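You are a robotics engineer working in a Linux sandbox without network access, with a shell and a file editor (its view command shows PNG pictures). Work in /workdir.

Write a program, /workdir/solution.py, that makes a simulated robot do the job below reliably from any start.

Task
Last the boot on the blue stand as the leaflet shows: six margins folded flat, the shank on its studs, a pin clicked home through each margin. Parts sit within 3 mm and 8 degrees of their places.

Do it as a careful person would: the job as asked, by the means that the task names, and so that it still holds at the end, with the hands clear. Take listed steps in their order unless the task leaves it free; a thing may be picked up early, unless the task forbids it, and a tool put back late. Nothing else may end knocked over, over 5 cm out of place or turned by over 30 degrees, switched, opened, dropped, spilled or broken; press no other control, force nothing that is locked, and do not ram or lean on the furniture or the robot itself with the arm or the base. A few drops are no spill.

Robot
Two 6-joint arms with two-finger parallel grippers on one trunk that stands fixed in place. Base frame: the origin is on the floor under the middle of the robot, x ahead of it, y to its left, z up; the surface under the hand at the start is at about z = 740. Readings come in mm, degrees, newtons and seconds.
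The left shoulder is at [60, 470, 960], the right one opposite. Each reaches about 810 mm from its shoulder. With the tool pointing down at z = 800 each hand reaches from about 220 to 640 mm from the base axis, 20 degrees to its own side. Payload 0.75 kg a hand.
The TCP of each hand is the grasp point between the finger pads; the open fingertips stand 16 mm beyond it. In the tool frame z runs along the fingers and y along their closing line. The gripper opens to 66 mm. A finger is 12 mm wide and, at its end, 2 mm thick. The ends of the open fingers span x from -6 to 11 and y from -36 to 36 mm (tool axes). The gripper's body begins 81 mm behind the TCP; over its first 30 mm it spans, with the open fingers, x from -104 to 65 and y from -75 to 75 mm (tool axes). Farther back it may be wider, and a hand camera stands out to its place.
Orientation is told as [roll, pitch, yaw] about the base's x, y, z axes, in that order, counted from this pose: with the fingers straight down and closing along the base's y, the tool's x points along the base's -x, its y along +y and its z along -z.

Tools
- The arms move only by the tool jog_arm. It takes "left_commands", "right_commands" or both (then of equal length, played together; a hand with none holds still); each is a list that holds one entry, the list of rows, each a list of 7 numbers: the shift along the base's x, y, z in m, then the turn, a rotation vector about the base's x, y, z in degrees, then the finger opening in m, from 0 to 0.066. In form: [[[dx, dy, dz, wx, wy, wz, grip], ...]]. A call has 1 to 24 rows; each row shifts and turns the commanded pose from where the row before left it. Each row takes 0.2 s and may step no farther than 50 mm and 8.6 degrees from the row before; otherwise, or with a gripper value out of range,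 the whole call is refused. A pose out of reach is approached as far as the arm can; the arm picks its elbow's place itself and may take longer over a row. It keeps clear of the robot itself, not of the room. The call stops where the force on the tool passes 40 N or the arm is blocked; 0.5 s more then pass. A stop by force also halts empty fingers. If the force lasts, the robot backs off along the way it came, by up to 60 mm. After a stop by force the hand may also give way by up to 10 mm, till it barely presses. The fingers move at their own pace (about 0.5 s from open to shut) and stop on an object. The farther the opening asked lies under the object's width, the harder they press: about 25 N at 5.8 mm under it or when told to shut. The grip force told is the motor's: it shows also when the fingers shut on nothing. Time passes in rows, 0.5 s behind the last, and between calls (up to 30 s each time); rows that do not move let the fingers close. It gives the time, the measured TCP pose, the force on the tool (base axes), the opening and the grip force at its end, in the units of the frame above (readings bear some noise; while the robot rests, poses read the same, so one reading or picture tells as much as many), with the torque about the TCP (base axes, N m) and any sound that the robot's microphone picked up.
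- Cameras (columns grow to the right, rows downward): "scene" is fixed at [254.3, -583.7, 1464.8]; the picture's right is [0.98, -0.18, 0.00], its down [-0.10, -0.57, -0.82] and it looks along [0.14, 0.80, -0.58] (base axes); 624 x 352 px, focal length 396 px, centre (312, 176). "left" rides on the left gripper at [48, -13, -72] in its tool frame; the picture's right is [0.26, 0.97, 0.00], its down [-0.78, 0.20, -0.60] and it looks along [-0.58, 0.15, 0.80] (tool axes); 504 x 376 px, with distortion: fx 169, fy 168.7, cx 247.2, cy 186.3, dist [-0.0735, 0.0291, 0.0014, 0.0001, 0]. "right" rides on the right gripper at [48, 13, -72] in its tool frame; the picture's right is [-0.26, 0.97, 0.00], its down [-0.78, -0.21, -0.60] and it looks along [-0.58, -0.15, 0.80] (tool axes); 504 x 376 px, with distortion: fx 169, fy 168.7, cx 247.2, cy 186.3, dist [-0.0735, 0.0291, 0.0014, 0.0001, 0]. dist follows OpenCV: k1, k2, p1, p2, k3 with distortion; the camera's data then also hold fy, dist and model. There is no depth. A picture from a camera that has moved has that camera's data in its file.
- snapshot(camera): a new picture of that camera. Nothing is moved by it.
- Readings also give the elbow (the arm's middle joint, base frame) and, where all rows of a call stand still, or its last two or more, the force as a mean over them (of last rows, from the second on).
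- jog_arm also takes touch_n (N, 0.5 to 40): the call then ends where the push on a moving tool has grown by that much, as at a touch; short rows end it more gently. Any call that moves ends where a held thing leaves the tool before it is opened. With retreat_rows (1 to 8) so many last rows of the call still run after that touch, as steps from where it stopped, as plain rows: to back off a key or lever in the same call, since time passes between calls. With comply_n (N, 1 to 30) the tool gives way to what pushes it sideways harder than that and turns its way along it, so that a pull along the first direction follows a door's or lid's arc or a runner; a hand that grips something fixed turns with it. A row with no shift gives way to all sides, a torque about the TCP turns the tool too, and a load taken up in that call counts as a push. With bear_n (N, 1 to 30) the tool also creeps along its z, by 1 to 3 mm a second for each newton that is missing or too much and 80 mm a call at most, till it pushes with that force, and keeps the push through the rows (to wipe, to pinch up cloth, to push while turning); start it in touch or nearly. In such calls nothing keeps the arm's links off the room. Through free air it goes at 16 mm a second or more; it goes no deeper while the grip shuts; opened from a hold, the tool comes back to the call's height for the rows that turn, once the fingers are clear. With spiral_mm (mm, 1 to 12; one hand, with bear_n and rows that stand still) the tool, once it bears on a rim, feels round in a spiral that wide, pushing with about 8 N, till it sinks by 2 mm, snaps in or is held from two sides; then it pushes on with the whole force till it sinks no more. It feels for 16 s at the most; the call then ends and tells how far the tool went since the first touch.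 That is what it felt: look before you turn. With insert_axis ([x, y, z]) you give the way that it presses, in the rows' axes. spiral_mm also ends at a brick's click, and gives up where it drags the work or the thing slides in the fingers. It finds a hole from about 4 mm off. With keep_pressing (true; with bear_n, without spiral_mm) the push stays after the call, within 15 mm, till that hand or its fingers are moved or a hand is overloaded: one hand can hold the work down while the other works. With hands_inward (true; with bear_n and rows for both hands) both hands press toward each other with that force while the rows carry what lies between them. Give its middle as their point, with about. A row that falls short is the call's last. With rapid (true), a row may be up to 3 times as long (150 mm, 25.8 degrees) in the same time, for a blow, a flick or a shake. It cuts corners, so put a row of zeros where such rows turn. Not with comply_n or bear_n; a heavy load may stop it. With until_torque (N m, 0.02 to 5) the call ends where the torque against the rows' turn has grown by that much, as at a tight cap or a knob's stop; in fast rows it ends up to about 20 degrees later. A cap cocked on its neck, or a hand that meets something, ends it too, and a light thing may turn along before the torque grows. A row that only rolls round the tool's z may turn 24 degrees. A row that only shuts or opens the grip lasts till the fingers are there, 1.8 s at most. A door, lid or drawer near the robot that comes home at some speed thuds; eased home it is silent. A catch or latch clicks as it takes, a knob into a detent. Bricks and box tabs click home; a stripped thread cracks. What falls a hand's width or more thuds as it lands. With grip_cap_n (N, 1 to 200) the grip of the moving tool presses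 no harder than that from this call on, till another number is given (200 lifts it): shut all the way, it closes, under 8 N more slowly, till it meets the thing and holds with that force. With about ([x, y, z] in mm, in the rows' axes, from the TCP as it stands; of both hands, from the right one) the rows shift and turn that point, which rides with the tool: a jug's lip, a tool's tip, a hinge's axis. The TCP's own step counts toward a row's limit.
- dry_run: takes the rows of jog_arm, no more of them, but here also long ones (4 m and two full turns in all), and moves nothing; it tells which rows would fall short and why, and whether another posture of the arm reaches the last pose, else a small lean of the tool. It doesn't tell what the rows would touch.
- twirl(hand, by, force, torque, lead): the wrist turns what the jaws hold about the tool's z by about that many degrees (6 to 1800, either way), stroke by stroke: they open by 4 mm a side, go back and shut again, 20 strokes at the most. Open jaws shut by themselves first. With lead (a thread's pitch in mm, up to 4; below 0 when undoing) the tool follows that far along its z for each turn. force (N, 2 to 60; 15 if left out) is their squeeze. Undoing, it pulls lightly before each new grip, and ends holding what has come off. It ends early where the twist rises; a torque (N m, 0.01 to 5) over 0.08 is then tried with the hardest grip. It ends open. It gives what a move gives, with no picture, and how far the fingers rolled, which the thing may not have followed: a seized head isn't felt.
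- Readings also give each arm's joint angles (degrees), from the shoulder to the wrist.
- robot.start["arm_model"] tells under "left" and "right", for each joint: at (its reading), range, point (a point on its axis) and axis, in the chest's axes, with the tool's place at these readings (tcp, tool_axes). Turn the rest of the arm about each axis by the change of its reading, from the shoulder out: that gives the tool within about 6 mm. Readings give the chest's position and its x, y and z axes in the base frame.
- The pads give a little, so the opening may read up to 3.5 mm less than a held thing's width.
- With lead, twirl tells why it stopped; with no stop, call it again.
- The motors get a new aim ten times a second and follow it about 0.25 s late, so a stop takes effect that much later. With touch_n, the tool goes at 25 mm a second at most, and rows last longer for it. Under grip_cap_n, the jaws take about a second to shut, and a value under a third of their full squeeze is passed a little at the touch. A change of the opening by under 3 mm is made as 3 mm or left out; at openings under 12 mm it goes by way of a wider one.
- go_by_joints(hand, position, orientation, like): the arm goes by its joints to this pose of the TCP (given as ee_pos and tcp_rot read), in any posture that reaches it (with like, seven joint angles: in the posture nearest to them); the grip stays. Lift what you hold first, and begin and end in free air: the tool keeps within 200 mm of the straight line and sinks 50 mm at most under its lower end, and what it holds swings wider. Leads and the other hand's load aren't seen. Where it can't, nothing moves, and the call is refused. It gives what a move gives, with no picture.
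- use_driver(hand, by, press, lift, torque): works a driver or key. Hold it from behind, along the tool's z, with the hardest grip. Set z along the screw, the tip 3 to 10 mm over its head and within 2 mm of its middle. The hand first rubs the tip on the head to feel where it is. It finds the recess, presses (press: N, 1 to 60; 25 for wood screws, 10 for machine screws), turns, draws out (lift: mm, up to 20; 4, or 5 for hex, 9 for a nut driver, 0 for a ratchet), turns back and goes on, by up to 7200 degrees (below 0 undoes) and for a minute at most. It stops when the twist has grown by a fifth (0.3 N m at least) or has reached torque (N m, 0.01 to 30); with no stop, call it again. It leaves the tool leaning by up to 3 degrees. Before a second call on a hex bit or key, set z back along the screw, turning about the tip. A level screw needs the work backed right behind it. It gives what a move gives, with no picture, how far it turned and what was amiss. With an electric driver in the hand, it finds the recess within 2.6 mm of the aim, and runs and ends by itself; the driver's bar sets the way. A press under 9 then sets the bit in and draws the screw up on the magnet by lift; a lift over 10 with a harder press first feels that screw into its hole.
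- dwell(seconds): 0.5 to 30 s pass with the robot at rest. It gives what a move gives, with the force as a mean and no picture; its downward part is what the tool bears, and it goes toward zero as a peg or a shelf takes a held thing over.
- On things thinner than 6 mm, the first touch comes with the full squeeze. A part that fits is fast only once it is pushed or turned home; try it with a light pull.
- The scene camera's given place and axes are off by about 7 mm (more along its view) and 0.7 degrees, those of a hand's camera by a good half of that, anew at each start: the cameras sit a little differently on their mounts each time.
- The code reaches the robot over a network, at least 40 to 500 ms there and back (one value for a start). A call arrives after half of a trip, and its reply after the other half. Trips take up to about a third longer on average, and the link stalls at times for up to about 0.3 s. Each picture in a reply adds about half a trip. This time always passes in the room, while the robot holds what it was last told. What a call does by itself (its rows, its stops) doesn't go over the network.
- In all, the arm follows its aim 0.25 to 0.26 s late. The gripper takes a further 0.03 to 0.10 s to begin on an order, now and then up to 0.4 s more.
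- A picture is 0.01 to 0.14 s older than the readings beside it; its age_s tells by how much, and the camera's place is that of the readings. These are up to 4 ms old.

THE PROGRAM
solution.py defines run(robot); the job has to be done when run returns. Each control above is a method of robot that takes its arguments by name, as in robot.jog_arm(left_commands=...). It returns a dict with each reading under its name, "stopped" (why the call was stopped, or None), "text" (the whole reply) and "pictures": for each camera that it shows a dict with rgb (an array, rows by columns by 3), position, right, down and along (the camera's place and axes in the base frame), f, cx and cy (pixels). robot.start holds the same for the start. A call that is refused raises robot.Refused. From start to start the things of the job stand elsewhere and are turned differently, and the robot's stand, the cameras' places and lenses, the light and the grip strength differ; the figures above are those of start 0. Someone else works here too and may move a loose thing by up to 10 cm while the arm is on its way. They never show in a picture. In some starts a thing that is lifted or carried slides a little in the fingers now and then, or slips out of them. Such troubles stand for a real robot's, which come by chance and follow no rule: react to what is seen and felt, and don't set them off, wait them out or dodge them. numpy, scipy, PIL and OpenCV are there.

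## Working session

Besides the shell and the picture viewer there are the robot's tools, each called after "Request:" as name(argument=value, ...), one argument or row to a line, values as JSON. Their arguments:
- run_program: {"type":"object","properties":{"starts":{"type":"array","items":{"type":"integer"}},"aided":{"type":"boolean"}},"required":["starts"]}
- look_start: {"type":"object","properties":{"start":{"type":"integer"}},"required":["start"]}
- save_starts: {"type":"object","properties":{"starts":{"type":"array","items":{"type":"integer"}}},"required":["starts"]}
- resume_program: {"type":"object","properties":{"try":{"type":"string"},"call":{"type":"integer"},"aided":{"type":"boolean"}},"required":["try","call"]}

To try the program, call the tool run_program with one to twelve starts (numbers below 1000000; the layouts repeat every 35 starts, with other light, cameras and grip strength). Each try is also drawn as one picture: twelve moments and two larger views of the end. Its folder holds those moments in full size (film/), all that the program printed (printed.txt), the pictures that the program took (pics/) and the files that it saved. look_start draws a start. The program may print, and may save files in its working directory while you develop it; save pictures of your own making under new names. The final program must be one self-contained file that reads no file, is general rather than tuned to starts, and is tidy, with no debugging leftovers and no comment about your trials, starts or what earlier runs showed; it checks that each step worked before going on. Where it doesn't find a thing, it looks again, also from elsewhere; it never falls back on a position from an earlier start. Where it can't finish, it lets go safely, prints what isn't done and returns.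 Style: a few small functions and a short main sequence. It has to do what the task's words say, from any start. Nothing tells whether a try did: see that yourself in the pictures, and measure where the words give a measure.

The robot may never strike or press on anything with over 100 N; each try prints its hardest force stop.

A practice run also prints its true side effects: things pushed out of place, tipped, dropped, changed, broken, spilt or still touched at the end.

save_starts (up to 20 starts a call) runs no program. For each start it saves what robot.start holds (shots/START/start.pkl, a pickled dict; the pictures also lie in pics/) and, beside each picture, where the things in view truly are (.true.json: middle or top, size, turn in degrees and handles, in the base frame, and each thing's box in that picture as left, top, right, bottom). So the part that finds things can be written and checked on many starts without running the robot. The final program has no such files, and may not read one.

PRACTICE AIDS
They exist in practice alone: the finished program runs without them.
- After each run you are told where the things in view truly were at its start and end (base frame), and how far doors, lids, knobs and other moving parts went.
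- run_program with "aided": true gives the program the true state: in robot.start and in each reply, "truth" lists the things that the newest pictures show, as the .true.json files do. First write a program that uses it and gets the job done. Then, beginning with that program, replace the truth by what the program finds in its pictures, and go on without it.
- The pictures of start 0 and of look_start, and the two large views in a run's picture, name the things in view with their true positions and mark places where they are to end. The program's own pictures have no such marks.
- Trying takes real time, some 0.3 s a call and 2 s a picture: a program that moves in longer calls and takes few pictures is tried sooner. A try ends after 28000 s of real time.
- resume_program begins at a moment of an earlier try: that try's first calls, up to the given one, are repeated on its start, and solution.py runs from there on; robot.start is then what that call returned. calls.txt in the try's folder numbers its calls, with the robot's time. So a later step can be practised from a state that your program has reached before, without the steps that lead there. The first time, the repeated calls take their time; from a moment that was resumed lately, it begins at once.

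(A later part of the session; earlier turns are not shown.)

```bash
cd /workdir && ls && cat mk.sh && wc -l src/*.py && grep EXP runs/047_*/printed.txt | cut -c1-260
```

```text
dev
final_v1.py
final_v2.py
mk.sh
mont.py
pics
runs
shots
solution.py
src
src_v1
src_v2
src_v3
src_v4
src_v5
src_v6
src_v7
src_v8_before_click
src_v9
start0
tab.py
up.py
v
#!/bin/sh
cd /workdir && cat src/p[0-9]*.py > src/lib.py && cat src/lib.py src/dbg.py "$@" > solution.py && python -c "import ast;ast.parse(open('solution.py').read())"
    38 src/dbg.py
  1671 src/lib.py
   292 src/p1_arm.py
   177 src/p2_room.py
   180 src/p3_see.py
   134 src/p4_cal.py
   228 src/p5_find.py
   371 src/p6_handle.py
   289 src/p7_job.py
    15 src/t1.py
    82 src/t2.py
    21 src/t3.py
    23 src/t4.py
     4 src/t5.py
    33 src/t6.py
  3558 total
runs/047_start1028/printed.txt:[150 330s] EXP hold h89 t20 [ 4.2  0.  16.2] corner 0.8
runs/047_start1028/printed.txt:[162 346s] EXP (0, 0) d0.1 v33 z921 t2 | 1.0,-0.6,0.1 1.0,-0.7,-0.1 -0.6,-0.4,0.2 0.8,-0.5,-0.0 | v34 z921 t1 w11.9
runs/047_start1028/printed.txt:[178 367s] EXP (3, 0) d2.7 v36 z924 t5 | 3.3,-1.2,2.7 11.7,-0.3,2.4 4.0,-2.5,2.1 12.2,-1.1,1.8 | v37 z924 t2 w11.9
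runs/047_start1028/printed.txt:[191 385s] EXP (-3, 0) d1.9 v39 z924 t2 | -3.4,0.5,1.9 4.9,4.3,1.4 -1.5,3.3,1.1 4.5,5.0,0.9 | v40 z924 t1 w11.9
runs/047_start1028/printed.txt:[208 407s] EXP (0, 2.5) d1.1 v42 z924 t1 | 0.1,2.4,1.1 6.2,4.7,0.7 -2.1,3.6,0.7 3.8,5.3,-0.1 | v43 z924 t2 w11.9
runs/047_start1028/printed.txt:[222 426s] EXP (0, -2.5) d-0.0 v45 z924 t2 | -1.4,-5.3,-0.0 4.8,-3.8,0.1 -2.7,-6.1,0.1 4.9,-4.9,0.2 | v46 z924 t3 w11.9
runs/047_start1028/printed.txt:[237 446s] EXP (1.5, 1.5) d0.3 v48 z924 t2 | 1.8,1.5,0.3 9.0,4.5,0.2 -0.2,4.6,0.2 2.2,5.5,-0.2 | v49 z924 t1 w11.9
runs/047_start1028/printed.txt:[255 470s] EXP (-1.5, -1.5) d0.1 v51 z924 t1 | -0.5,-3.0,0.1 5.1,-1.2,-0.1 -5.4,-5.9,-0.2 1.8,-3.3,-0.2 | v52 z924 t0 w11.9
runs/047_start1028/printed.txt:[270 490s] EXP (-1.5, 1.5) d-0.1 v54 z924 t1 | -2.0,0.9,-0.1 5.5,3.6,-0.0 -2.4,2.3,-0.1 5.7,5.1,-0.3 | v55 z925 t1 w11.9
runs/047_start1028/printed.txt:[285 510s] EXP (1.5, -1.5) d-0.0 v57 z925 t1 | 1.7,-1.9,-0.0 9.1,-0.7,0.0 4.7,-1.5,0.2 10.9,-0.3,0.0 | v58 z925 t1 w11.9
runs/047_start1028/printed.txt:[298 527s] EXP (0, 0) d0.3 v60 z925 t1 | 1.1,-0.1,0.3 8.5,1.7,0.3 -1.2,-0.8,-0.1 5.3,0.9,-0.1 | v61 z925 t0 w11.9
runs/047_start1031/printed.txt:[155 266s] EXP hold h90 t21 [ 3.8  0.  14.9] corner -0.6
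runs/047_start1031/printed.txt:[166 276s] EXP (0, 0) d7.5 v33 z924 t0 | -0.0,0.4,7.5 5.5,3.7,7.4 -1.4,1.3,7.4 5.2,3.8,7.0 | v34 z924 t1 w11.6
runs/047_start1031/printed.txt:[179 286s] EXP (3, 0) d7.2 v36 z924 t1 | 3.7,0.3,7.2 11.4,3.6,6.9 3.4,-0.1,7.0 9.7,3.3,7.0 | v37 z924 t0 w11.9
runs/047_start1031/printed.txt:[194 299s] EXP (-3, 0) d1.5 v39 z919 t0 | -1.9,-0.2,1.5 -2.2,-0.2,1.4 -3.7,-0.8,1.4 -2.5,0.3,1.3 | v40 z919 t0 w11.9
runs/047_start1031/printed.txt:[211 313s] EXP (0, 2.5) d7.0 v42 z924 t0 | -1.1,1.6,7.0 6.4,4.3,6.8 -3.3,-0.6,3.3 -2.0,-0.1,1.7 | v43 z920 t1 w11.9
runs/047_start1031/printed.txt:[225 324s] EXP (0, -2.5) d6.7 v45 z924 t0 | -0.6,-1.8,6.7 0.4,-0.8,6.4 -1.9,-0.7,5.8 -0.1,0.8,5.7 | v46 z924 t0 w11.9
runs/047_start1031/printed.txt:[240 336s] EXP (1.5, 1.5) d6.4 v48 z924 t1 | 2.4,2.0,6.4 9.4,4.4,6.4 4.7,2.1,6.2 10.9,3.7,6.0 | v49 z924 t1 w11.9
runs/047_start1031/printed.txt:[252 347s] EXP (-1.5, -1.5) d5.9 v51 z924 t1 | -2.4,-1.8,5.9 6.1,2.2,5.8 -0.5,-0.3,5.8 6.9,2.3,5.3 | v52 z924 t0 w11.9
runs/047_start1031/printed.txt:[265 358s] EXP (-1.5, 1.5) d5.4 v54 z924 t0 | -2.0,2.7,5.4 6.1,7.1,5.3 1.1,6.5,5.1 9.3,10.2,4.0 | v55 z923 t1 w11.9
runs/047_start1031/printed.txt:[279 370s] EXP (1.5, -1.5) d5.2 v57 z924 t1 | 2.5,-0.0,5.2 11.4,4.0,5.0 4.1,1.3,5.3 11.7,6.5,5.3 | v58 z925 t1 w11.9
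runs/047_start1031/printed.txt:[296 384s] EXP (0, 0) d1.4 v60 z921 t2 | -0.3,0.5,1.4 0.8,0.6,1.4 -0.7,0.0,1.5 0.3,0.9,1.3 | v61 z921 t2 w11.9
runs/047_start1040/printed.txt:[153 286s] EXP hold h90 t25 [ 4.3  0.  14.8] corner -0.8
runs/047_start1040/printed.txt:[162 296s] EXP (0, 0) d5.2 v33 z924 t2 | 1.5,0.7,5.2 8.9,3.1,5.0 1.1,0.7,5.0 8.4,4.0,4.8 | v34 z924 t1 w12.0
runs/047_start1040/printed.txt:[177 310s] EXP (3, 0) d4.2 v36 z924 t0 | 3.1,-0.2,4.2 11.9,3.5,4.4 4.6,0.4,4.2 12.8,3.4,4.0 | v37 z924 t1 w12.0
runs/047_start1040/printed.txt:[192 326s] EXP (-3, 0) d1.6 v39 z922 t1 | -2.3,-0.7,1.6 -0.8,-0.6,1.8 -2.7,-0.4,1.8 -1.0,0.5,1.8 | v40 z922 t0 w12.0
runs/047_start1040/printed.txt:[206 339s] EXP (0, 2.5) d3.5 v42 z924 t2 | 1.4,1.9,3.5 9.1,4.1,3.4 3.2,1.8,3.2 11.6,4.1,2.8 | v43 z924 t4 w11.7
runs/047_start1040/printed.txt:[222 355s] EXP (0, -2.5) d2.8 v45 z925 t2 | 0.1,-3.9,2.8 7.0,-2.1,2.4 0.3,-4.5,2.0 8.2,-2.4,1.9 | v46 z924 t2 w12.0
runs/047_start1040/printed.txt:[237 370s] EXP (1.5, 1.5) d1.6 v48 z924 t2 | 2.5,1.3,1.6 10.0,3.8,1.7 4.9,2.7,1.6 11.2,4.2,1.7 | v49 z925 t1 w12.0
runs/047_start1040/printed.txt:[250 383s] EXP (-1.5, -1.5) d1.4 v51 z924 t1 | -0.4,-2.4,1.4 5.9,-0.7,1.7 0.5,-2.6,1.6 7.1,-0.9,1.8 | v52 z925 t1 w12.0
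runs/047_start1040/printed.txt:[268 401s] EXP (-1.5, 1.5) d1.5 v54 z925 t2 | -0.3,0.7,1.5 0.1,0.6,1.8 -3.1,-0.9,1.9 2.1,0.7,1.9 | v55 z925 t2 w12.0
runs/047_start1040/printed.txt:[285 417s] EXP (1.5, -1.5) d1.7 v57 z925 t0 | 2.8,-1.8,1.7 11.2,-0.2,1.8 9.3,-1.3,1.8 17.8,0.9,2.0 | v58 z925 t1 w12.0
runs/047_start1040/printed.txt:[303 435s] EXP (0, 0) d1.6 v60 z925 t1 | 0.1,-1.1,1.6 6.8,2.6,1.7 -0.9,-0.4,1.7 6.9,2.8,1.8 | v61 z925 t1 w12.0
runs/047_start1044/printed.txt:[146 254s] EXP hold h90 t15 [ 3.6  0.  13. ] corner -2.1
runs/047_start1044/printed.txt:[158 266s] EXP (0, 0) d2.7 v33 z920 t0 | 0.1,-0.2,2.7 0.1,-0.2,2.7 -1.3,-0.6,3.1 0.0,-0.1,2.7 | v34 z920 t0 w11.9
runs/047_start1044/printed.txt:[172 277s] EXP (3, 0) d6.8 v36 z924 t0 | 4.1,0.6,6.8 13.2,3.0,6.5 9.8,1.5,6.2 16.7,2.0,4.6 | v37 z923 t6 w11.9
runs/047_start1044/printed.txt:[185 290s] EXP (-3, 0) d2.6 v39 z921 t4 | -1.7,-0.5,2.6 -0.9,-0.3,2.7 -1.9,-0.7,2.8 -0.9,0.0,2.8 | v40 z921 t3 w11.9
runs/047_start1044/printed.txt:[199 302s] EXP (0, 2.5) d4.6 v42 z924 t8 | 0.6,3.2,4.6 8.0,4.5,3.2 2.5,3.8,2.8 8.5,4.6,2.7 | v43 z923 t24 w11.2
runs/047_start1044/printed.txt:[218 319s] EXP (0, -2.5) d2.7 v45 z928 t89 | 1.8,-0.2,2.7 6.3,0.3,2.8 3.2,-0.5,3.1 7.9,0.3,2.9 | v46 z928 t88 w4.0
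runs/047_start117/printed.txt:[174 312s] EXP hold h90 t20 [ 4.1  0.  15.2] corner -0.2
runs/047_start117/printed.txt:[186 323s] EXP (0, 0) d0.5 v36 z919 t0 | -0.8,0.5,0.5 -0.5,0.5,0.6 -2.1,0.2,0.7 -0.7,0.7,0.6 | v37 z919 t0 w11.8
runs/047_start117/printed.txt:[197 333s] EXP (3, 0) d5.9 v39 z924 t0 | 3.5,0.4,5.9 11.2,3.4,6.0 5.1,1.0,5.7 12.0,3.7,5.9 | v40 z924 t0 w11.8
runs/047_start117/printed.txt:[211 345s] EXP (-3, 0) d5.5 v42 z924 t0 | -2.7,0.5,5.5 0.9,1.6,5.4 -1.1,1.0,5.0 0.5,1.2,4.2 | v43 z923 t2 w11.8
runs/047_start117/printed.txt:[223 354s] EXP (0, 2.5) d5.2 v45 z924 t2 | -0.4,3.4,5.2 5.7,6.5,5.3 -0.6,4.3,5.0 4.3,6.1,4.7 | v46 z924 t3 w11.8
runs/047_start117/printed.txt:[238 367s] EXP (0, -2.5) d5.1 v48 z924 t2 | 0.3,-2.5,5.1 8.3,2.3,5.3 -0.8,-0.7,1.2 0.5,0.3,1.3 | v49 z921 t2 w11.8
runs/047_start117/printed.txt:[253 380s] EXP (1.5, 1.5) d0.6 v51 z920 t3 | 0.9,0.2,0.6 1.2,0.2,0.7 -0.5,-0.1,0.8 0.8,0.3,1.2 | v52 z921 t3 w11.8
runs/047_start117/printed.txt:[268 392s] EXP (-1.5, -1.5) d4.6 v54 z924 t1 | -2.0,-0.4,4.6 0.9,0.6,3.8 -0.8,0.3,1.8 0.4,0.2,0.5 | v55 z920 t2 w11.8
runs/047_start117/printed.txt:[283 405s] EXP (-1.5, 1.5) d4.7 v57 z924 t1 | -1.4,1.2,4.7 5.5,4.0,4.7 -0.1,2.3,4.5 7.2,5.6,4.0 | v58 z924 t2 w11.8
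runs/047_start117/printed.txt:[299 419s] EXP (1.5, -1.5) d2.2 v60 z922 t4 | 1.2,-1.1,2.2 1.2,-1.3,2.3 -0.2,-1.6,2.1 1.0,-0.8,2.1 | v61 z922 t4 w11.8
runs/047_start117/printed.txt:[312 430s] EXP (0, 0) d4.0 v63 z924 t2 | -0.2,-0.2,4.0 7.3,3.0,3.8 5.6,2.7,3.6 14.8,6.7,3.2 | v64 z924 t3 w11.8
runs/047_start364/printed.txt:[152 280s] EXP hold h90 t26 [ 2.3  0.  15.3] corner -1.2
runs/047_start364/printed.txt:[165 294s] EXP (0, 0) d2.0 v33 z922 t2 | 0.7,0.5,2.0 2.2,0.5,2.3 1.3,0.4,2.3 2.3,0.3,2.5 | v34 z922 t2 w11.9
runs/047_start364/printed.txt:[179 307s] EXP (3, 0) d1.7 v36 z922 t2 | 1.8,0.2,1.7 2.3,0.4,2.0 0.0,-0.0,1.9 1.1,0.8,2.0 | v37 z922 t2 w11.9
runs/047_start364/printed.txt:[194 321s] EXP (-3, 0) d4.2 v39 z924 t0 | -3.5,1.0,4.2 3.2,4.7,4.1 -3.6,2.9,3.8 0.8,5.0,3.8 | v40 z924 t1 w11.9
runs/047_start364/printed.txt:[210 337s] EXP (0, 2.5) d3.5 v42 z924 t3 | -0.9,2.2,3.5 4.9,4.5,3.6 -2.0,2.3,3.4 3.2,4.7,3.2 | v43 z924 t4 w11.8
runs/047_start364/printed.txt:[225 351s] EXP (0, -2.5) d2.8 v45 z924 t1 | 0.0,-3.2,2.8 4.1,-1.3,3.1 -2.3,-4.5,2.7 4.4,-1.7,2.9 | v46 z924 t1 w11.9
runs/047_start364/printed.txt:[240 366s] EXP (1.5, 1.5) d2.1 v48 z924 t1 | 1.6,1.6,2.1 3.5,2.3,2.4 1.4,2.1,2.3 2.2,2.6,2.4 | v49 z924 t0 w11.9
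runs/047_start364/printed.txt:[254 380s] EXP (-1.5, -1.5) d2.2 v51 z924 t1 | -0.7,-1.7,2.2 6.0,0.7,2.5 4.1,-0.5,2.3 11.7,2.0,2.5 | v52 z924 t1 w11.9
runs/047_start364/printed.txt:[270 395s] EXP (-1.5, 1.5) d2.2 v54 z924 t1 | -2.6,2.2,2.2 1.3,4.9,2.5 -5.5,2.0,2.3 1.2,4.7,2.9 | v55 z925 t1 w11.9
runs/047_start364/printed.txt:[283 408s] EXP (1.5, -1.5) d2.2 v57 z924 t0 | 1.4,-1.5,2.2 6.9,2.0,2.5 0.5,-0.5,2.3 6.3,2.7,2.3 | v58 z925 t1 w11.9
runs/047_start364/printed.txt:[299 424s] EXP (0, 0) d2.3 v60 z925 t0 | -1.5,0.5,2.3 4.5,4.3,2.7 -3.5,1.7,2.2 0.5,4.9,2.5 | v61 z925 t0 w11.9
runs/047_start385/printed.txt:[151 306s] EXP hold h89 t25 [ 0.4  0.  15.9] corner -1.4
runs/047_start385/printed.txt:[163 321s] EXP (0, 0) d2.8 v33 z922 t2 | 0.3,-0.0,2.8 1.0,0.3,2.6 -0.3,-0.6,2.9 1.1,0.4,2.7 | v34 z922 t2 w12.0
runs/047_start385/printed.txt:[174 333s] EXP (3, 0) d5.6 v36 z924 t0 | 3.2,0.2,5.6 12.1,2.6,5.5 4.1,-0.4,5.5 13.2,2.4,4.9 | v37 z924 t1 w12.0
runs/047_start385/printed.txt:[187 349s] EXP (-3, 0) d5.0 v39 z924 t0 | -2.2,-0.3,5.0 1.0,0.4,3.6 -0.7,-0.6,2.8 0.8,-0.3,2.5 | v40 z922 t0 w12.0
runs/047_start385/printed.txt:[203 366s] EXP (0, 2.5) d4.6 v42 z924 t2 | -0.2,2.2,4.6 8.0,4.4,4.3 2.5,1.8,4.1 1.9,0.7,2.5 | v43 z923 t4 w12.0
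runs/047_start385/printed.txt:[217 383s] EXP (0, -2.5) d4.1 v45 z925 t3 | 0.6,-2.6,4.1 10.5,0.8,4.0 4.2,-1.1,3.5 6.0,-0.2,3.2 | v46 z924 t3 w12.0
runs/047_start385/printed.txt:[233 401s] EXP (1.5, 1.5) d3.9 v48 z924 t3 | 0.8,1.5,3.9 5.3,1.7,3.0 3.6,0.3,3.0 4.8,0.3,2.3 | v49 z923 t4 w12.0
runs/047_start385/printed.txt:[246 416s] EXP (-1.5, -1.5) d3.7 v51 z925 t3 | -0.6,-1.7,3.7 9.2,0.3,3.0 7.1,-0.6,3.2 9.2,-0.2,3.0 | v52 z924 t3 w12.0
runs/047_start385/printed.txt:[259 431s] EXP (-1.5, 1.5) d3.5 v54 z924 t3 | -1.5,1.7,3.5 5.0,4.8,3.6 -1.7,3.1,3.4 3.0,5.0,3.4 | v55 z924 t4 w12.0
runs/047_start385/printed.txt:[273 448s] EXP (1.5, -1.5) d2.9 v57 z924 t0 | 1.2,-1.9,2.9 6.2,-0.7,2.7 3.2,-1.6,2.7 6.2,-0.6,2.6 | v58 z924 t0 w12.0
runs/047_start385/printed.txt:[290 467s] EXP (0, 0) d2.7 v60 z924 t1 | 0.5,-0.7,2.7 2.4,0.1,2.7 0.0,-1.1,2.9 2.7,-1.1,2.6 | v61 z924 t0 w12.0
runs/047_start639/printed.txt:[155 317s] EXP hold h90 t20 [ 6.8 -0.  13.3] corner -1.1
runs/047_start639/printed.txt:[168 333s] EXP (0, 0) d5.7 v33 z924 t1 | -0.6,-0.1,5.7 7.1,2.1,5.7 3.3,0.4,5.6 9.9,1.5,5.7 | v34 z924 t1 w11.8
runs/047_start639/printed.txt:[182 349s] EXP (3, 0) d5.4 v36 z924 t0 | 3.7,0.9,5.4 11.1,3.8,5.4 3.7,3.2,5.0 10.4,6.3,5.2 | v37 z924 t1 w11.8
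runs/047_start639/printed.txt:[193 362s] EXP (-3, 0) d4.8 v39 z924 t1 | -3.8,0.5,4.8 0.7,1.6,4.7 -1.6,0.9,4.1 0.2,0.7,3.0 | v40 z923 t2 w11.8
runs/047_start639/printed.txt:[208 380s] EXP (0, 2.5) d4.4 v42 z924 t1 | -0.2,3.4,4.4 7.3,6.5,4.5 1.1,5.4,4.2 9.4,8.4,3.7 | v43 z923 t3 w11.8
runs/047_start639/printed.txt:[224 399s] EXP (0, -2.5) d4.0 v45 z924 t0 | 0.3,-2.3,4.0 8.7,-0.4,3.7 4.5,-1.8,3.4 11.5,0.4,3.5 | v46 z924 t1 w11.8
runs/047_start639/printed.txt:[241 420s] EXP (1.5, 1.5) d1.4 v48 z923 t3 | 1.2,1.2,1.4 1.6,1.1,1.6 0.2,0.5,1.8 1.8,1.1,1.9 | v49 z923 t3 w11.8
runs/047_start639/printed.txt:[257 438s] EXP (-1.5, -1.5) d2.8 v51 z924 t0 | -2.1,-0.2,2.8 5.5,1.7,2.7 -0.6,-0.0,2.3 7.0,4.5,2.8 | v52 z925 t0 w11.8
runs/047_start639/printed.txt:[270 454s] EXP (-1.5, 1.5) d2.1 v54 z924 t0 | -1.4,0.9,2.1 6.2,3.5,2.3 -0.9,1.5,1.9 5.2,4.6,1.9 | v55 z924 t1 w11.8
runs/047_start639/printed.txt:[283 469s] EXP (1.5, -1.5) d1.4 v57 z924 t0 | 2.2,-2.6,1.4 8.2,-1.8,1.9 3.9,-2.9,1.6 10.2,-2.3,1.8 | v58 z925 t1 w11.8
runs/047_start639/printed.txt:[300 489s] EXP (0, 0) d1.3 v60 z924 t0 | -0.4,-0.2,1.3 5.4,2.0,1.9 -1.3,-0.6,1.7 6.3,3.9,1.9 | v61 z925 t0 w11.8
runs/047_start701/printed.txt:[152 299s] EXP hold h90 t10 [ 3.2  0.  12.6] corner -2.2
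runs/047_start701/printed.txt:[163 312s] EXP (0, 0) d3.1 v33 z922 t2 | -0.1,-0.4,3.1 0.4,-0.3,3.4 -1.3,-0.7,3.2 0.4,0.0,3.3 | v34 z922 t1 w11.8
runs/047_start701/printed.txt:[179 330s] EXP (3, 0) d5.6 v36 z924 t0 | 2.9,-0.2,5.6 11.0,1.1,5.7 0.5,-1.7,5.3 0.8,-1.6,5.3 | v37 z924 t0 w11.8
runs/047_start701/printed.txt:[191 343s] EXP (-3, 0) d5.2 v39 z924 t0 | -2.9,-0.6,5.2 1.1,-0.0,3.8 -0.8,-0.7,4.0 1.3,-0.1,3.1 | v40 z923 t0 w11.8
runs/047_start701/printed.txt:[208 363s] EXP (0, 2.5) d4.0 v42 z924 t5 | -0.2,2.5,4.0 4.9,4.1,3.4 -3.5,2.6,3.3 1.7,4.4,3.2 | v43 z924 t13 w11.4
runs/047_start701/printed.txt:[222 378s] EXP (0, -2.5) d4.2 v45 z925 t22 | 1.4,-1.6,4.2 9.8,0.9,3.7 1.0,-1.0,3.1 8.9,2.3,3.4 | v46 z926 t34 w10.6
runs/047_start701/printed.txt:[238 396s] EXP (1.5, 1.5) d3.0 v48 z926 t38 | 1.3,0.2,3.0 10.3,4.0,3.3 -1.2,1.5,3.3 6.3,4.7,3.4 | v49 z926 t38 w10.3
runs/047_start711/printed.txt:[178 376s] EXP hold h-90 t20 [ 4.9  0.  15.3] corner 0.2
runs/047_start711/printed.txt:[190 390s] EXP (0, 0) d0.5 v36 z919 t1 | 0.3,-0.4,0.5 1.8,-0.4,0.6 0.1,-0.8,0.5 1.8,-0.7,0.5 | v37 z919 t0 w12.1
runs/047_start711/printed.txt:[205 408s] EXP (3, 0) d5.6 v39 z924 t1 | 2.1,-1.1,5.6 9.4,2.3,5.9 0.6,-1.1,4.7 0.9,-0.8,4.0 | v40 z923 t1 w12.1
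runs/047_start711/printed.txt:[219 424s] EXP (-3, 0) d5.4 v42 z924 t0 | -3.3,0.0,5.4 1.3,0.5,4.7 -0.7,-0.5,4.3 1.3,-0.4,2.3 | v43 z921 t1 w12.1
runs/047_start711/printed.txt:[236 444s] EXP (0, 2.5) d0.5 v45 z919 t1 | 0.7,0.7,0.5 1.8,0.4,0.6 -0.1,0.3,0.5 1.7,0.5,0.6 | v46 z919 t1 w12.1
runs/047_start711/printed.txt:[249 459s] EXP (0, -2.5) d5.3 v48 z924 t1 | -1.6,-1.7,5.3 1.5,-1.3,4.5 -0.4,-0.8,3.9 1.6,-0.7,0.9 | v49 z920 t2 w12.1
runs/047_start711/printed.txt:[265 478s] EXP (1.5, 1.5) d0.3 v51 z919 t1 | 0.7,-0.8,0.3 1.0,-0.9,0.5 -0.6,-0.9,0.5 1.0,-0.7,0.5 | v52 z919 t0 w12.1
runs/047_start711/printed.txt:[277 492s] EXP (-1.5, -1.5) d5.1 v54 z924 t0 | -1.6,-1.4,5.1 1.5,-0.9,4.2 0.0,-1.2,0.6 1.5,-0.7,0.5 | v55 z920 t1 w12.1
runs/047_start711/printed.txt:[292 510s] EXP (-1.5, 1.5) d0.3 v57 z920 t0 | -0.1,0.1,0.3 1.3,0.2,0.2 -0.7,0.1,0.6 1.0,0.2,0.4 | v58 z920 t1 w12.1
runs/047_start711/printed.txt:[304 524s] EXP (1.5, -1.5) d4.8 v60 z924 t1 | 0.6,-2.3,4.8 2.5,-1.7,5.0 -5.6,-5.1,4.6 2.2,-2.2,4.4 | v61 z924 t3 w12.1
runs/047_start711/printed.txt:[318 540s] EXP (0, 0) d0.1 v63 z920 t2 | -0.4,-0.6,0.1 0.6,0.3,0.4 -1.2,0.6,0.4 0.6,0.4,0.4 | v64 z920 t2 w12.1
```

```bash
cd /workdir && cat src/p1_arm.py src/p2_room.py
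```

```text
"""Last the boot: fold six margins, set the shank on its studs, click six pins home.

Lengths are in mm, angles in degrees, forces in N. The arms first calibrate themselves with their hand cameras;
everything is then looked at again just before it is touched. The left hand works on the boot, and the right hand
lays within its reach what lies too far off. The main sequence is run(), at the end.
"""
from collections import namedtuple
from heapq import heappop, heappush
from itertools import combinations, product

import cv2
import numpy as np
from scipy import linalg, ndimage, optimize

RAD = np.pi / 180
ORIGIN, UP = np.zeros(3), np.array([0, 0, 1.])
# Heights: of the table, of a pin in the block's tray, of the shank on its rails and of the insole.
TABLE, TRAY, RAILS, SOLE = 740., 752., 762., 916.


class Trouble(Exception):
    """A step did not come off."""


# ---------------------------------------------------------------- geometry

def rx(a):
    c, s = np.cos(a * RAD), np.sin(a * RAD)
    return np.array([[1, 0, 0], [0, c, -s], [0, s, c]])


def ry(a):
    c, s = np.cos(a * RAD), np.sin(a * RAD)
    return np.array([[c, 0, s], [0, 1, 0], [-s, 0, c]])


def rz(a):
    c, s = np.cos(a * RAD), np.sin(a * RAD)
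    return np.array([[c, -s, 0], [s, c, 0], [0, 0, 1]])


def turn(vector):
    return cv2.Rodrigues(np.asarray(vector, float) * RAD)[0]


def rotvec(R):
    return cv2.Rodrigues(R)[0].ravel() / RAD


def norm(v):
    return np.linalg.norm(v, axis=-1)


def unit(v):
    return np.asarray(v, float) / norm(v)[..., None]


def bearing(v):
    return np.arctan2(v[1], v[0]) / RAD


def attitude(heading, tilt):
    """Tool axes with a level closing line; tilt > 0 leans the fingertips ahead, camera side low."""
    return rz(heading) @ ry(-tilt) @ np.diag([-1., 1., -1.])


class Pose(namedtuple('Pose', 'at axes')):
    """A place and three axes (the columns). A part's first axis runs along it, a pin's to its point."""

    def __call__(self, local):
        return self.at + np.asarray(local, float) @ self.axes.T

    def __mul__(self, other):
        return Pose(self(other.at), self.axes @ other.axes)

    def inverse(self):
        return Pose(-self.at @ self.axes, self.axes.T)

    def moved(self, shift):
        return Pose(self.at + shift, self.axes)


# ---------------------------------------------------------------- the arms

SHOULDER = {'left': np.array([60, 470, 960.]), 'right': np.array([60, -470, 960.])}
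UPPER, BEND, FORE, HAND = 305.94, 11.31, 300., 199.8
FLANGE = np.array([[0, 0, 1.], [0, 1, 0], [-1, 0, 0]])
LOW, HIGH = np.array([[-170, -100, 8, -160, 8, -168.], [170, 70, 150, 160, 120, 168.]])
SOFT = np.array([0.5, 0.26, 0.15, 1., 0.3, 1.])      # degrees that each joint gives per N m
TIP = np.array([3.4, 0, 16.])                        # middle of the fingers' ends, tool frame
TIP_EDGE = np.array([4.9, 0, 0])                     # from there to a fingertip's corner


def chain(shoulder, q):
    """The tool's pose, and a point and the direction of each joint's axis."""
    waist = rz(q[0])
    forearm = waist @ ry(q[1] + q[2] - 90)
    rolled = forearm @ rx(q[3])
    axes = rolled @ ry(q[4]) @ rx(q[5]) @ FLANGE
    elbow = shoulder + UPPER * (waist @ ry(q[1] + BEND))[:, 2]
    wrist = elbow + FORE * forearm[:, 0]
    return (Pose(wrist + HAND * axes[:, 2], axes), np.array([shoulder, shoulder, elbow, wrist, wrist, wrist]),
            np.array([UP, waist[:, 1], waist[:, 1], forearm[:, 0], rolled[:, 1], axes[:, 2]]))


def jacobian(q, point=(0, 0, 0)):
    tool, places, axes = chain(ORIGIN, q)
    return np.vstack([np.cross(axes, tool(point) - places).T * RAD, axes.T])


def joints_for(shoulder, tool):
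    """Joint angles for a tool pose; None if it is out of reach."""
    w = tool([0, 0, -HAND]) - shoulder
    d = norm(w)
    if not 120 < d < UPPER + FORE - 6:
        return None
    waist = bearing(w)
    upper = (np.arctan2(norm(w[:2]), w[2]) - np.arccos((UPPER**2 + d**2 - FORE**2) / (2 * UPPER * d))) / RAD - BEND
    elbow = np.arccos((d**2 - UPPER**2 - FORE**2) / (2 * UPPER * FORE)) / RAD + BEND
    M = (rz(waist) @ ry(upper + elbow - 90)).T @ tool.axes @ FLANGE.T
    q = np.array([waist, upper, elbow, bearing([-M[2, 0], M[1, 0]]),
                  np.arccos(np.clip(M[0, 0], -1, 1)) / RAD, bearing([M[0, 2], M[0, 1]])])
    return q if (q > LOW).all() and (q < HIGH).all() else None


def slack(q):
    """How far each joint's aim lies from where it rests, and its play in friction to either side."""
    tool, places, _ = chain(ORIGIN, q)
    load = 9.81e-3 * norm((0.74 * places[2] + 1.21 * places[3] + 76 * tool.axes[:, 2])[:2])
    return (np.array([0, -0.05 - 0.13 * load, -0.1, 0, 0, 0]),
            np.array([0.13, 0.5 + 0.08 * load, 0.45, 0.17, 0.24, 0.13]))


def corner(tool):
    """The lower corner of the fingers' ends, tool frame."""
    return TIP - np.sign(tool.axes[2, 0]) * TIP_EDGE


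def placed(point, at, axes):
    """The tool pose with these axes that has this point of the tool at that place."""
    return Pose(at - axes @ point, axes)


class Arm:
    """One arm. `error` is its calibration: joint offsets, the camera's shift and turn, the shoulder's shift."""

    def __init__(self, robot, side):
        self.robot, self.side = robot, side
        self.error, self.opening, self.way = np.zeros(15), 66., np.zeros(6)
        self.kind, self.held = None, None        # what it carries, and that part's pose in the tool frame
        self.clicked, self.greys = False, []     # whether its pin has clicked, the middle colours of its pictures
        self.read(robot.start)
        self.aim = self.raw + slack(self.raw)[0]
        picture = robot.start['pictures'][side]
        U, _, V = np.linalg.svd(np.array([picture['right'], picture['down'], picture['along']]).T)
        self.mount = Pose(np.array([48.4, -12.6 if side == 'left' else 12.6, -72.4]), self.tool.axes.T @ U @ V)

    @property
    def q(self):
        return self.raw + self.error[:6]

    @property
    def shoulder(self):
        return SHOULDER[self.side] + self.error[12:]

    @property
    def tool(self):
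        return chain(self.shoulder, self.q)[0]

    def read(self, reply):
        side = self.side
        q = np.delete(reply[side + '_joint angles'], 2) * ([-1, 1, 1, -1, 1, -1] if side == 'left' else 1)
        tool, J = chain(SHOULDER[side], q)[0], jacobian(q)
        roll, pitch, yaw = reply[side + '_tcp_rot']
        axes = rz(yaw) @ ry(pitch) @ rx(roll) @ attitude(0, 0)
        miss = np.r_[reply[side + '_ee_pos'] - tool.at, rotvec(axes @ tool.axes.T)]
        self.raw = q + np.linalg.solve(J.T @ J + np.eye(6), J.T @ miss)
        self.width = reply[side + '_gripper_width']
        text = reply.get('text', '')
        self.stopped = reply.get('stopped') or 'out of reach' in text
        self.clicked |= 'heard: snap' in text

    def send(self, aims, hold=0):
        """Lead the motors through these joint aims, then stand still for some rows."""
        rows, last = [], chain(ORIGIN, self.aim)[0]
        for aim in aims:
            tool = chain(ORIGIN, aim)[0]
            shift, spin = tool.at - last.at, rotvec(tool.axes @ last.axes.T)
            n = int(max(norm(shift) / 48, norm(spin) / 8.3)) + 1
            rows += [[*map(float, shift / n / 1000), *map(float, spin / n), self.opening / 1000]] * n
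            last, self.aim = tool, aim
        rows += [[0.] * 6 + [self.opening / 1000]] * hold
        for first in range(0, len(rows), 24):
            self.read(self.robot.jog_arm(**{self.side + '_commands': [rows[first:first + 24]]}))
            if self.stopped:
                self.aim = self.raw.copy()
                return

    def follow(self, path, hold=0, touching=False):
        """Go through these joint angles, aiming ahead of each joint by its sag and friction."""
        before, reached, aim, aims = self.q, self.q, self.aim, []
        for q in path:
            sag, play = slack(q)
            moves = np.abs(q - reached) > 0.05
            self.way = np.where(moves, np.sign(q - reached), self.way)
            reached = np.where(moves, q, reached)
            aim = np.where(moves, q - self.error[:6] + sag + self.way * play, aim)
            aims.append(aim)
        self.send(aims, hold)
        if not touching and not self.stopped:
            sag, play = slack(self.q)
            lead = self.aim - self.raw - sag
            usual = np.where(np.abs(self.q - before) > 0.15, self.way * play, lead.clip(-play, play))
            self.aim = self.aim - 0.7 * (lead - usual)

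    def joints(self, tool):
        q = joints_for(self.shoulder, tool)
        if q is None:
            raise Trouble('the %s arm does not reach that far' % self.side)
        return q

    def glide(self, goal, step=6., touching=False):
        """Go to a tool pose along a straight line. A stretched arm's friction may stop it on the way."""
        for _ in range(3):
            start = self.tool.at
            n = int(norm(goal.at - start) / step) + 1
            self.follow([self.joints(Pose(start + (goal.at - start) * k / n, goal.axes)) for k in range(1, n + 1)],
                        touching=touching)
            if touching or not self.stopped:
                return
        raise Trouble('the %s hand is held up' % self.side)

    def nudge(self, point, at, touching=False):
        """Bring a point of the tool a few mm on, sparing the stiff joints a change of direction."""
        J, miss = jacobian(self.q, point)[:3], at - self.tool(point)
        ease = np.array([1, 0.15, 0.5, 1.5, 2, 0.3])
        for _ in range(2):
            step = ease * (J.T @ np.linalg.solve(J @ np.diag(ease) @ J.T + 0.02 * np.eye(3), miss))
            ease = ease * np.where(step * self.way < 0, [0.6, 0.05, 0.2, 0.7, 0.6, 1], 1)
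        self.follow([self.q + step], touching=touching)

    def settle(self, goal, point=TIP, within=0.5):
        """Bring a point of the tool to where it is in the goal pose, in free air. Asks less with each try."""
        q, stops = self.joints(goal), 0
        for count in range(10):
            miss, askew = norm(goal(point) - self.tool(point)), norm(rotvec(goal.axes @ self.tool.axes.T))
            if miss > 4 or askew > 1.6:
                self.follow([q])
            elif miss > within + 0.025 * count ** 2:
                self.nudge(point, goal(point))
            else:
                return
            stops += bool(self.stopped)
            if stops > 1:
                raise Trouble('the %s hand is held up' % self.side)

    def press(self, force, point, ahead=0.5, aside=ORIGIN):
        """Push with a point of the tool, shift it by `aside`, and go on by `ahead` if what it touches gives way."""
        J = jacobian(self.q, point)
        sag, play = slack(self.q)
        along, across = np.linalg.solve(J.T @ J + 1e-3 * np.eye(6), J[:3].T @ np.c_[unit(force), aside]).T
        self.way = np.sign(along + across)
        aim = self.raw + sag + ((along + across) / 0.03).clip(-1, 1) * play + along * ahead + across
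        aim += SOFT * (J[:3].T @ force) / RAD / 1000
        self.send([(self.aim + aim) / 2, aim], hold=1)

    def touch(self, point, force=6.):
        """Let a point of the tool sink till it rests on something, at most a little past the table. Gives its height there."""
        for _ in range(6):
            height = self.tool(point)[2]
            self.press(-force * UP, point, ahead=1.)
            if not TABLE - 7 < self.tool(point)[2] < height - 0.4:
                break
        return self.tool(point)[2]

    def relax(self):
        self.send([self.raw + slack(self.raw)[0]], hold=1)

    def rise(self, height=30):
        """Ease off and go straight up."""
        self.relax()
        self.glide(self.tool.moved(height * UP), step=min(12, height / 2))

    def grip(self, opening):
        if opening != self.opening:
            self.opening = float(opening)
            self.send([], hold=3)

    def snap(self):
        return View(self, self.robot.snapshot(camera=self.side)['pictures'][self.side])


# ---------------------------------------------------------------- keeping clear of things

# Balls that cover the gripper: x, y, z in the tool frame, radius, and the gap to keep.
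HAND_BALLS = np.array([[-78, 0, -112, 30, 12], [-95, 0, -135, 32, 12], [-45, 0, -125, 28, 12], [0, 50, -100, 26, 12],
                       [0, -50, -100, 26, 12], [0, 0, -105, 35, 12], [46, 0, -88, 21, 12], [0, 0, -150, 35, 15]])
FINGER_BALLS = np.array([[0.8, 1, 13, 2.2, 1.5], [6, 1, 13, 2.2, 1.5], [3, 3, 4, 5, 2], [2, 8, -12, 10, 4],
                         [0, 15, -40, 18, 8], [0, 20, -68, 23, 10]])
# Boxes: low corner, high corner, rounding. The boot, its stand and the neighbouring workplaces are told from
# the middle of the sole, toe to -y; the pin block from the middle of the shank on its rails, x along the shank.
STAND_BOXES = [([-46, -135, -66], [46, 112, 1], 20), ([-40, -10, -176], [40, 115, -40], 25),
               ([-9, -101, -176], [9, -83, -50], 9), ([-48, -150, -186], [48, 120, -167], 0),
               ([-150, -1000, -186], [150, -462, -160], 0), ([-35, -880, -186], [35, -660, -40], 0),
               ([-250, 270, -186], [300, 800, -100], 0)]
UPRIGHT_BOX = ([-42, -80, -10], [42, 80, 24], 4)
BLOCK_BOXES = [([-52, -120, -32], [52, -48, -2], 0), ([-52, -48, -32], [52, 30, -16], 0),
               ([-35, -27, -22], [-27, 27, -2], 0), ([27, -27, -22], [35, 27, -2], 0)]
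# The robot's own platform, its mast and the feet of its arms, in the base frame.
BODY_BOXES = [([-400, -700, 765], [186, 700, 842], 0), ([-200, -70, 800], [70, 70, 1600], 20),
              ([-30, 380, 700], [150, 560, 1030], 80), ([-30, -560, 700], [150, -380, 1030], 80)]
PIN_BOX = ([-9, -9, -7], [9, 9, 7], 6)


class Room:
    """The two arms and what is known of the table."""

    def __init__(self, robot):
        self.left, self.right = self.arms = Arm(robot, 'left'), Arm(robot, 'right')
        self.boot, self.block, self.shank = None, None, None
        self.block_home = None               # where the block stood, once it has been drawn nearer
        self.pins, self.pinned = [], []      # the loose pins' places, the numbers of the holes that have a pin
        self.folded, self.seated = False, False
        self.rounds, self.gatherings = 0, 0  # how often a step was begun anew, and how often a far pin was gone for
        self.tried, self.mishaps = [], []    # places where a pin was gone for, tool poses at which a grip went wrong

    def other(self, arm):
        return self.right if arm is self.left else self.left

    def obstacles(self, but=None, arm=None):
        """A function that tells how far points are from all things except the pin at `but`, and from this arm."""
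        boxes = [(Pose(ORIGIN, np.eye(3)), box) for box in BODY_BOXES]
        boxes += [(self.boot, box) for box in STAND_BOXES + [UPRIGHT_BOX] * (not self.folded)] if self.boot else []
        boxes += [(self.block, box) for box in BLOCK_BOXES] if self.block else []
        pins = self.pins + [self.boot(DOTS[k] + 17 * UP) for k in self.pinned]
        boxes += [(Pose(pin, np.eye(3)), PIN_BOX) for pin in pins if but is None or norm(pin - but) > 14]
        if arm:
            middles, radii, wanted = balls(arm, arm.q, arm.width)
            boxes += [(Pose(at, np.eye(3)), ([-r] * 3, [r] * 3, r)) for at, r in zip(middles, radii + 2 * wanted)]
        foot = max([self.boot.at[0] + 115] + [pin[0] + 45 for pin in self.pins]) if self.boot else 560
        middle = np.array([pose(np.add(low, high) / 2) for pose, (low, high, _) in boxes])
        axes = np.array([pose.axes for pose, _ in boxes])
        half = np.array([[np.subtract(high, low) / 2 - rounding] for _, (low, high, rounding) in boxes])
        rounding = np.array([box[2:] for _, box in boxes])

        def distance(points):
            height = points[:, 2] - TABLE
            leaflet = np.maximum(0.86 * (foot - points[:, 0]) + 0.51 * height, height - 270)
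            out = np.abs((points - middle[:, None]) @ axes) - half
            to_boxes = norm(np.maximum(out, 0)) + np.minimum(out.max(2), 0) - rounding
            return np.vstack([height, leaflet, to_boxes]).min(0)
        return distance

    def overhang(self, point):
        """How far a point is too near the table's front edge for a thing that may fall."""
        return max(0., self.boot.at[0] - 165 - point[0])


def balls(arm, q, opening):
    """Middles, radii and wanted gaps of the balls that cover hand and forearm."""
    tool, places, _ = chain(arm.shoulder, q)
    finger = FINGER_BALLS + [0, opening / 2, 0, 0, 0]
    table = np.vstack([finger, finger * [1, -1, 1, 1, 1], HAND_BALLS])
    forearm = np.linspace(places[3], places[2], 7)
    return np.vstack([tool(table[:, :3]), forearm]), np.r_[table[:, 3], [33] * 7], np.r_[table[:, 4], [15] * 7]


def stretch(arm, tool):
    return norm(tool([0, 0, -HAND]) - arm.shoulder)


def strain(arm, tool, distance, opening, margin=0.):
    """How awkward a tool pose is: stretched, near a joint's end or near an obstacle. inf if impossible."""
    q = joints_for(arm.shoulder, tool)
    if q is None:
        return np.inf
    middles, radii, wanted = balls(arm, q, opening)
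    gaps = distance(middles) - radii
    if gaps.min() < margin - 3:
        return np.inf
    return ((max(0, stretch(arm, tool) - 520) / 25) ** 2 + (max(0, 30 - q[4]) / 8) ** 2 + (max(0, abs(q[3]) - 100) / 15) ** 2
            + ((np.maximum(0, 8 - np.minimum(q - LOW, HIGH - q)) / 3) ** 2).sum()
            + 4 * (np.maximum(0, 1 - (gaps - margin) / wanted) ** 2).sum())


def cheapest(options, trouble):
    """The option with the lowest cost, which is its first entry."""
    best = min(options, key=lambda option: option[0], default=[np.inf])
    if best[0] == np.inf:
        raise Trouble(trouble)
    return best


def lifted(arm, q):
    """Postures over and round this one, drawn in as far as is needed, to pass things by."""
    tool = chain(arm.shoulder, q)[0]
    inward = unit((arm.shoulder - tool.at) * [1, 1, 0])
    found = [np.r_[q[0], -15, 95, q[3:]], np.r_[q[0], -15, 95, 0, 90, q[5]]]
    ways = np.array([inward, np.cross(UP, inward), UP])
    for rise, pull, aside in ((50, 0, 0), (110, 0, 0), (190, 0, 0), (20, 70, 0), (120, 90, 0), (240, 60, 0),
                              (40, 0, 40), (40, 0, -40)):
        options = (tool.moved([pull + more, aside, rise] @ ways) for more in (0, 12, 25, 50, 90))
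        found += [joints_for(arm.shoulder, pose) for pose in options if stretch(arm, pose) < max(565, stretch(arm, tool))][:1]
    return [q for q in found if q is not None]


def steps(a, b):
    """Joint angles from a to b, a row's worth apart."""
    start, end = chain(ORIGIN, a)[0], chain(ORIGIN, b)[0]
    n = int(max(np.abs(b - a).max() / 6, norm(end.at - start.at) / 28, norm(rotvec(end.axes @ start.axes.T)) / 6)) + 1
    return list(np.linspace(a, b, n + 1)[1:])


def route(arm, room, goal):
    """The cheapest clear way to these joint angles, by way of other postures where that is better."""
    distance = room.obstacles(arm=room.other(arm))
    stops = [arm.q, goal] + lifted(arm, arm.q) + lifted(arm, goal)

    def gap(q):
        middles, radii, _ = balls(arm, q, max(arm.width, arm.opening))
        load = distance((chain(arm.shoulder, q)[0] * arm.held)(arm.kind.ends)).min() - 3 if arm.held else np.inf
        return min((distance(middles) - radii).min(), load)
    least = min(5, gap(arm.q) - 3, gap(goal) - 3)

    def risk(path):
        gaps = np.array([gap(q) for q in path])
        overhang = sum(room.overhang(chain(arm.shoulder, q)[0].at) for q in path) if arm.held else 0
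        return np.inf if gaps.min() < least else ((np.maximum(0, 30 - gaps) / 5) ** 2).sum() + overhang / 10
    queue, done = [(0, 0, False, (0, 0))], set()
    while queue:
        guess, cost, checked, way = heappop(queue)
        if way[-1] in done or cost == np.inf:
            continue
        if not checked:
            more = risk(steps(stops[way[-2]], stops[way[-1]]))
            heappush(queue, (guess + more, cost + more, True, way))
        elif way[-1] == 1:
            path = [q for i, j in zip(way[1:], way[2:]) for q in steps(stops[i], stops[j])]
            before = path[-2] if len(path) > 1 else arm.q
            return path[:-1] + [before + (goal - before) * part for part in (0.55, 0.87, 1)]
        else:
            done.add(way[-1])
            for k in set(range(len(stops))) - done:
                further = cost + len(steps(stops[way[-1]], stops[k])) + 3
                heappush(queue, (further + len(steps(stops[k], goal)), further, False, way + (k,)))
    raise Trouble('the %s arm finds no clear way' % arm.side)


def drive(arm, room, tool):
    goal = arm.joints(tool)
    for _ in range(4):
        arm.follow(route(arm, room, goal), hold=1)
        if not arm.stopped and norm(arm.tool.at - tool.at) < 15:
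            return
    raise Trouble('the %s arm is held up on its way' % arm.side)


def park(arm, room):
    home = Pose(arm.shoulder + [230, 0, 90], attitude(0, 0))
    if norm(arm.tool.at - home.at) > 40:
        drive(arm, room, home)


def travel(arm, room, tool):
    """Take the tool to a pose through free air, with the other arm out of the way."""
    park(room.other(arm), room)
    drive(arm, room, tool)
```

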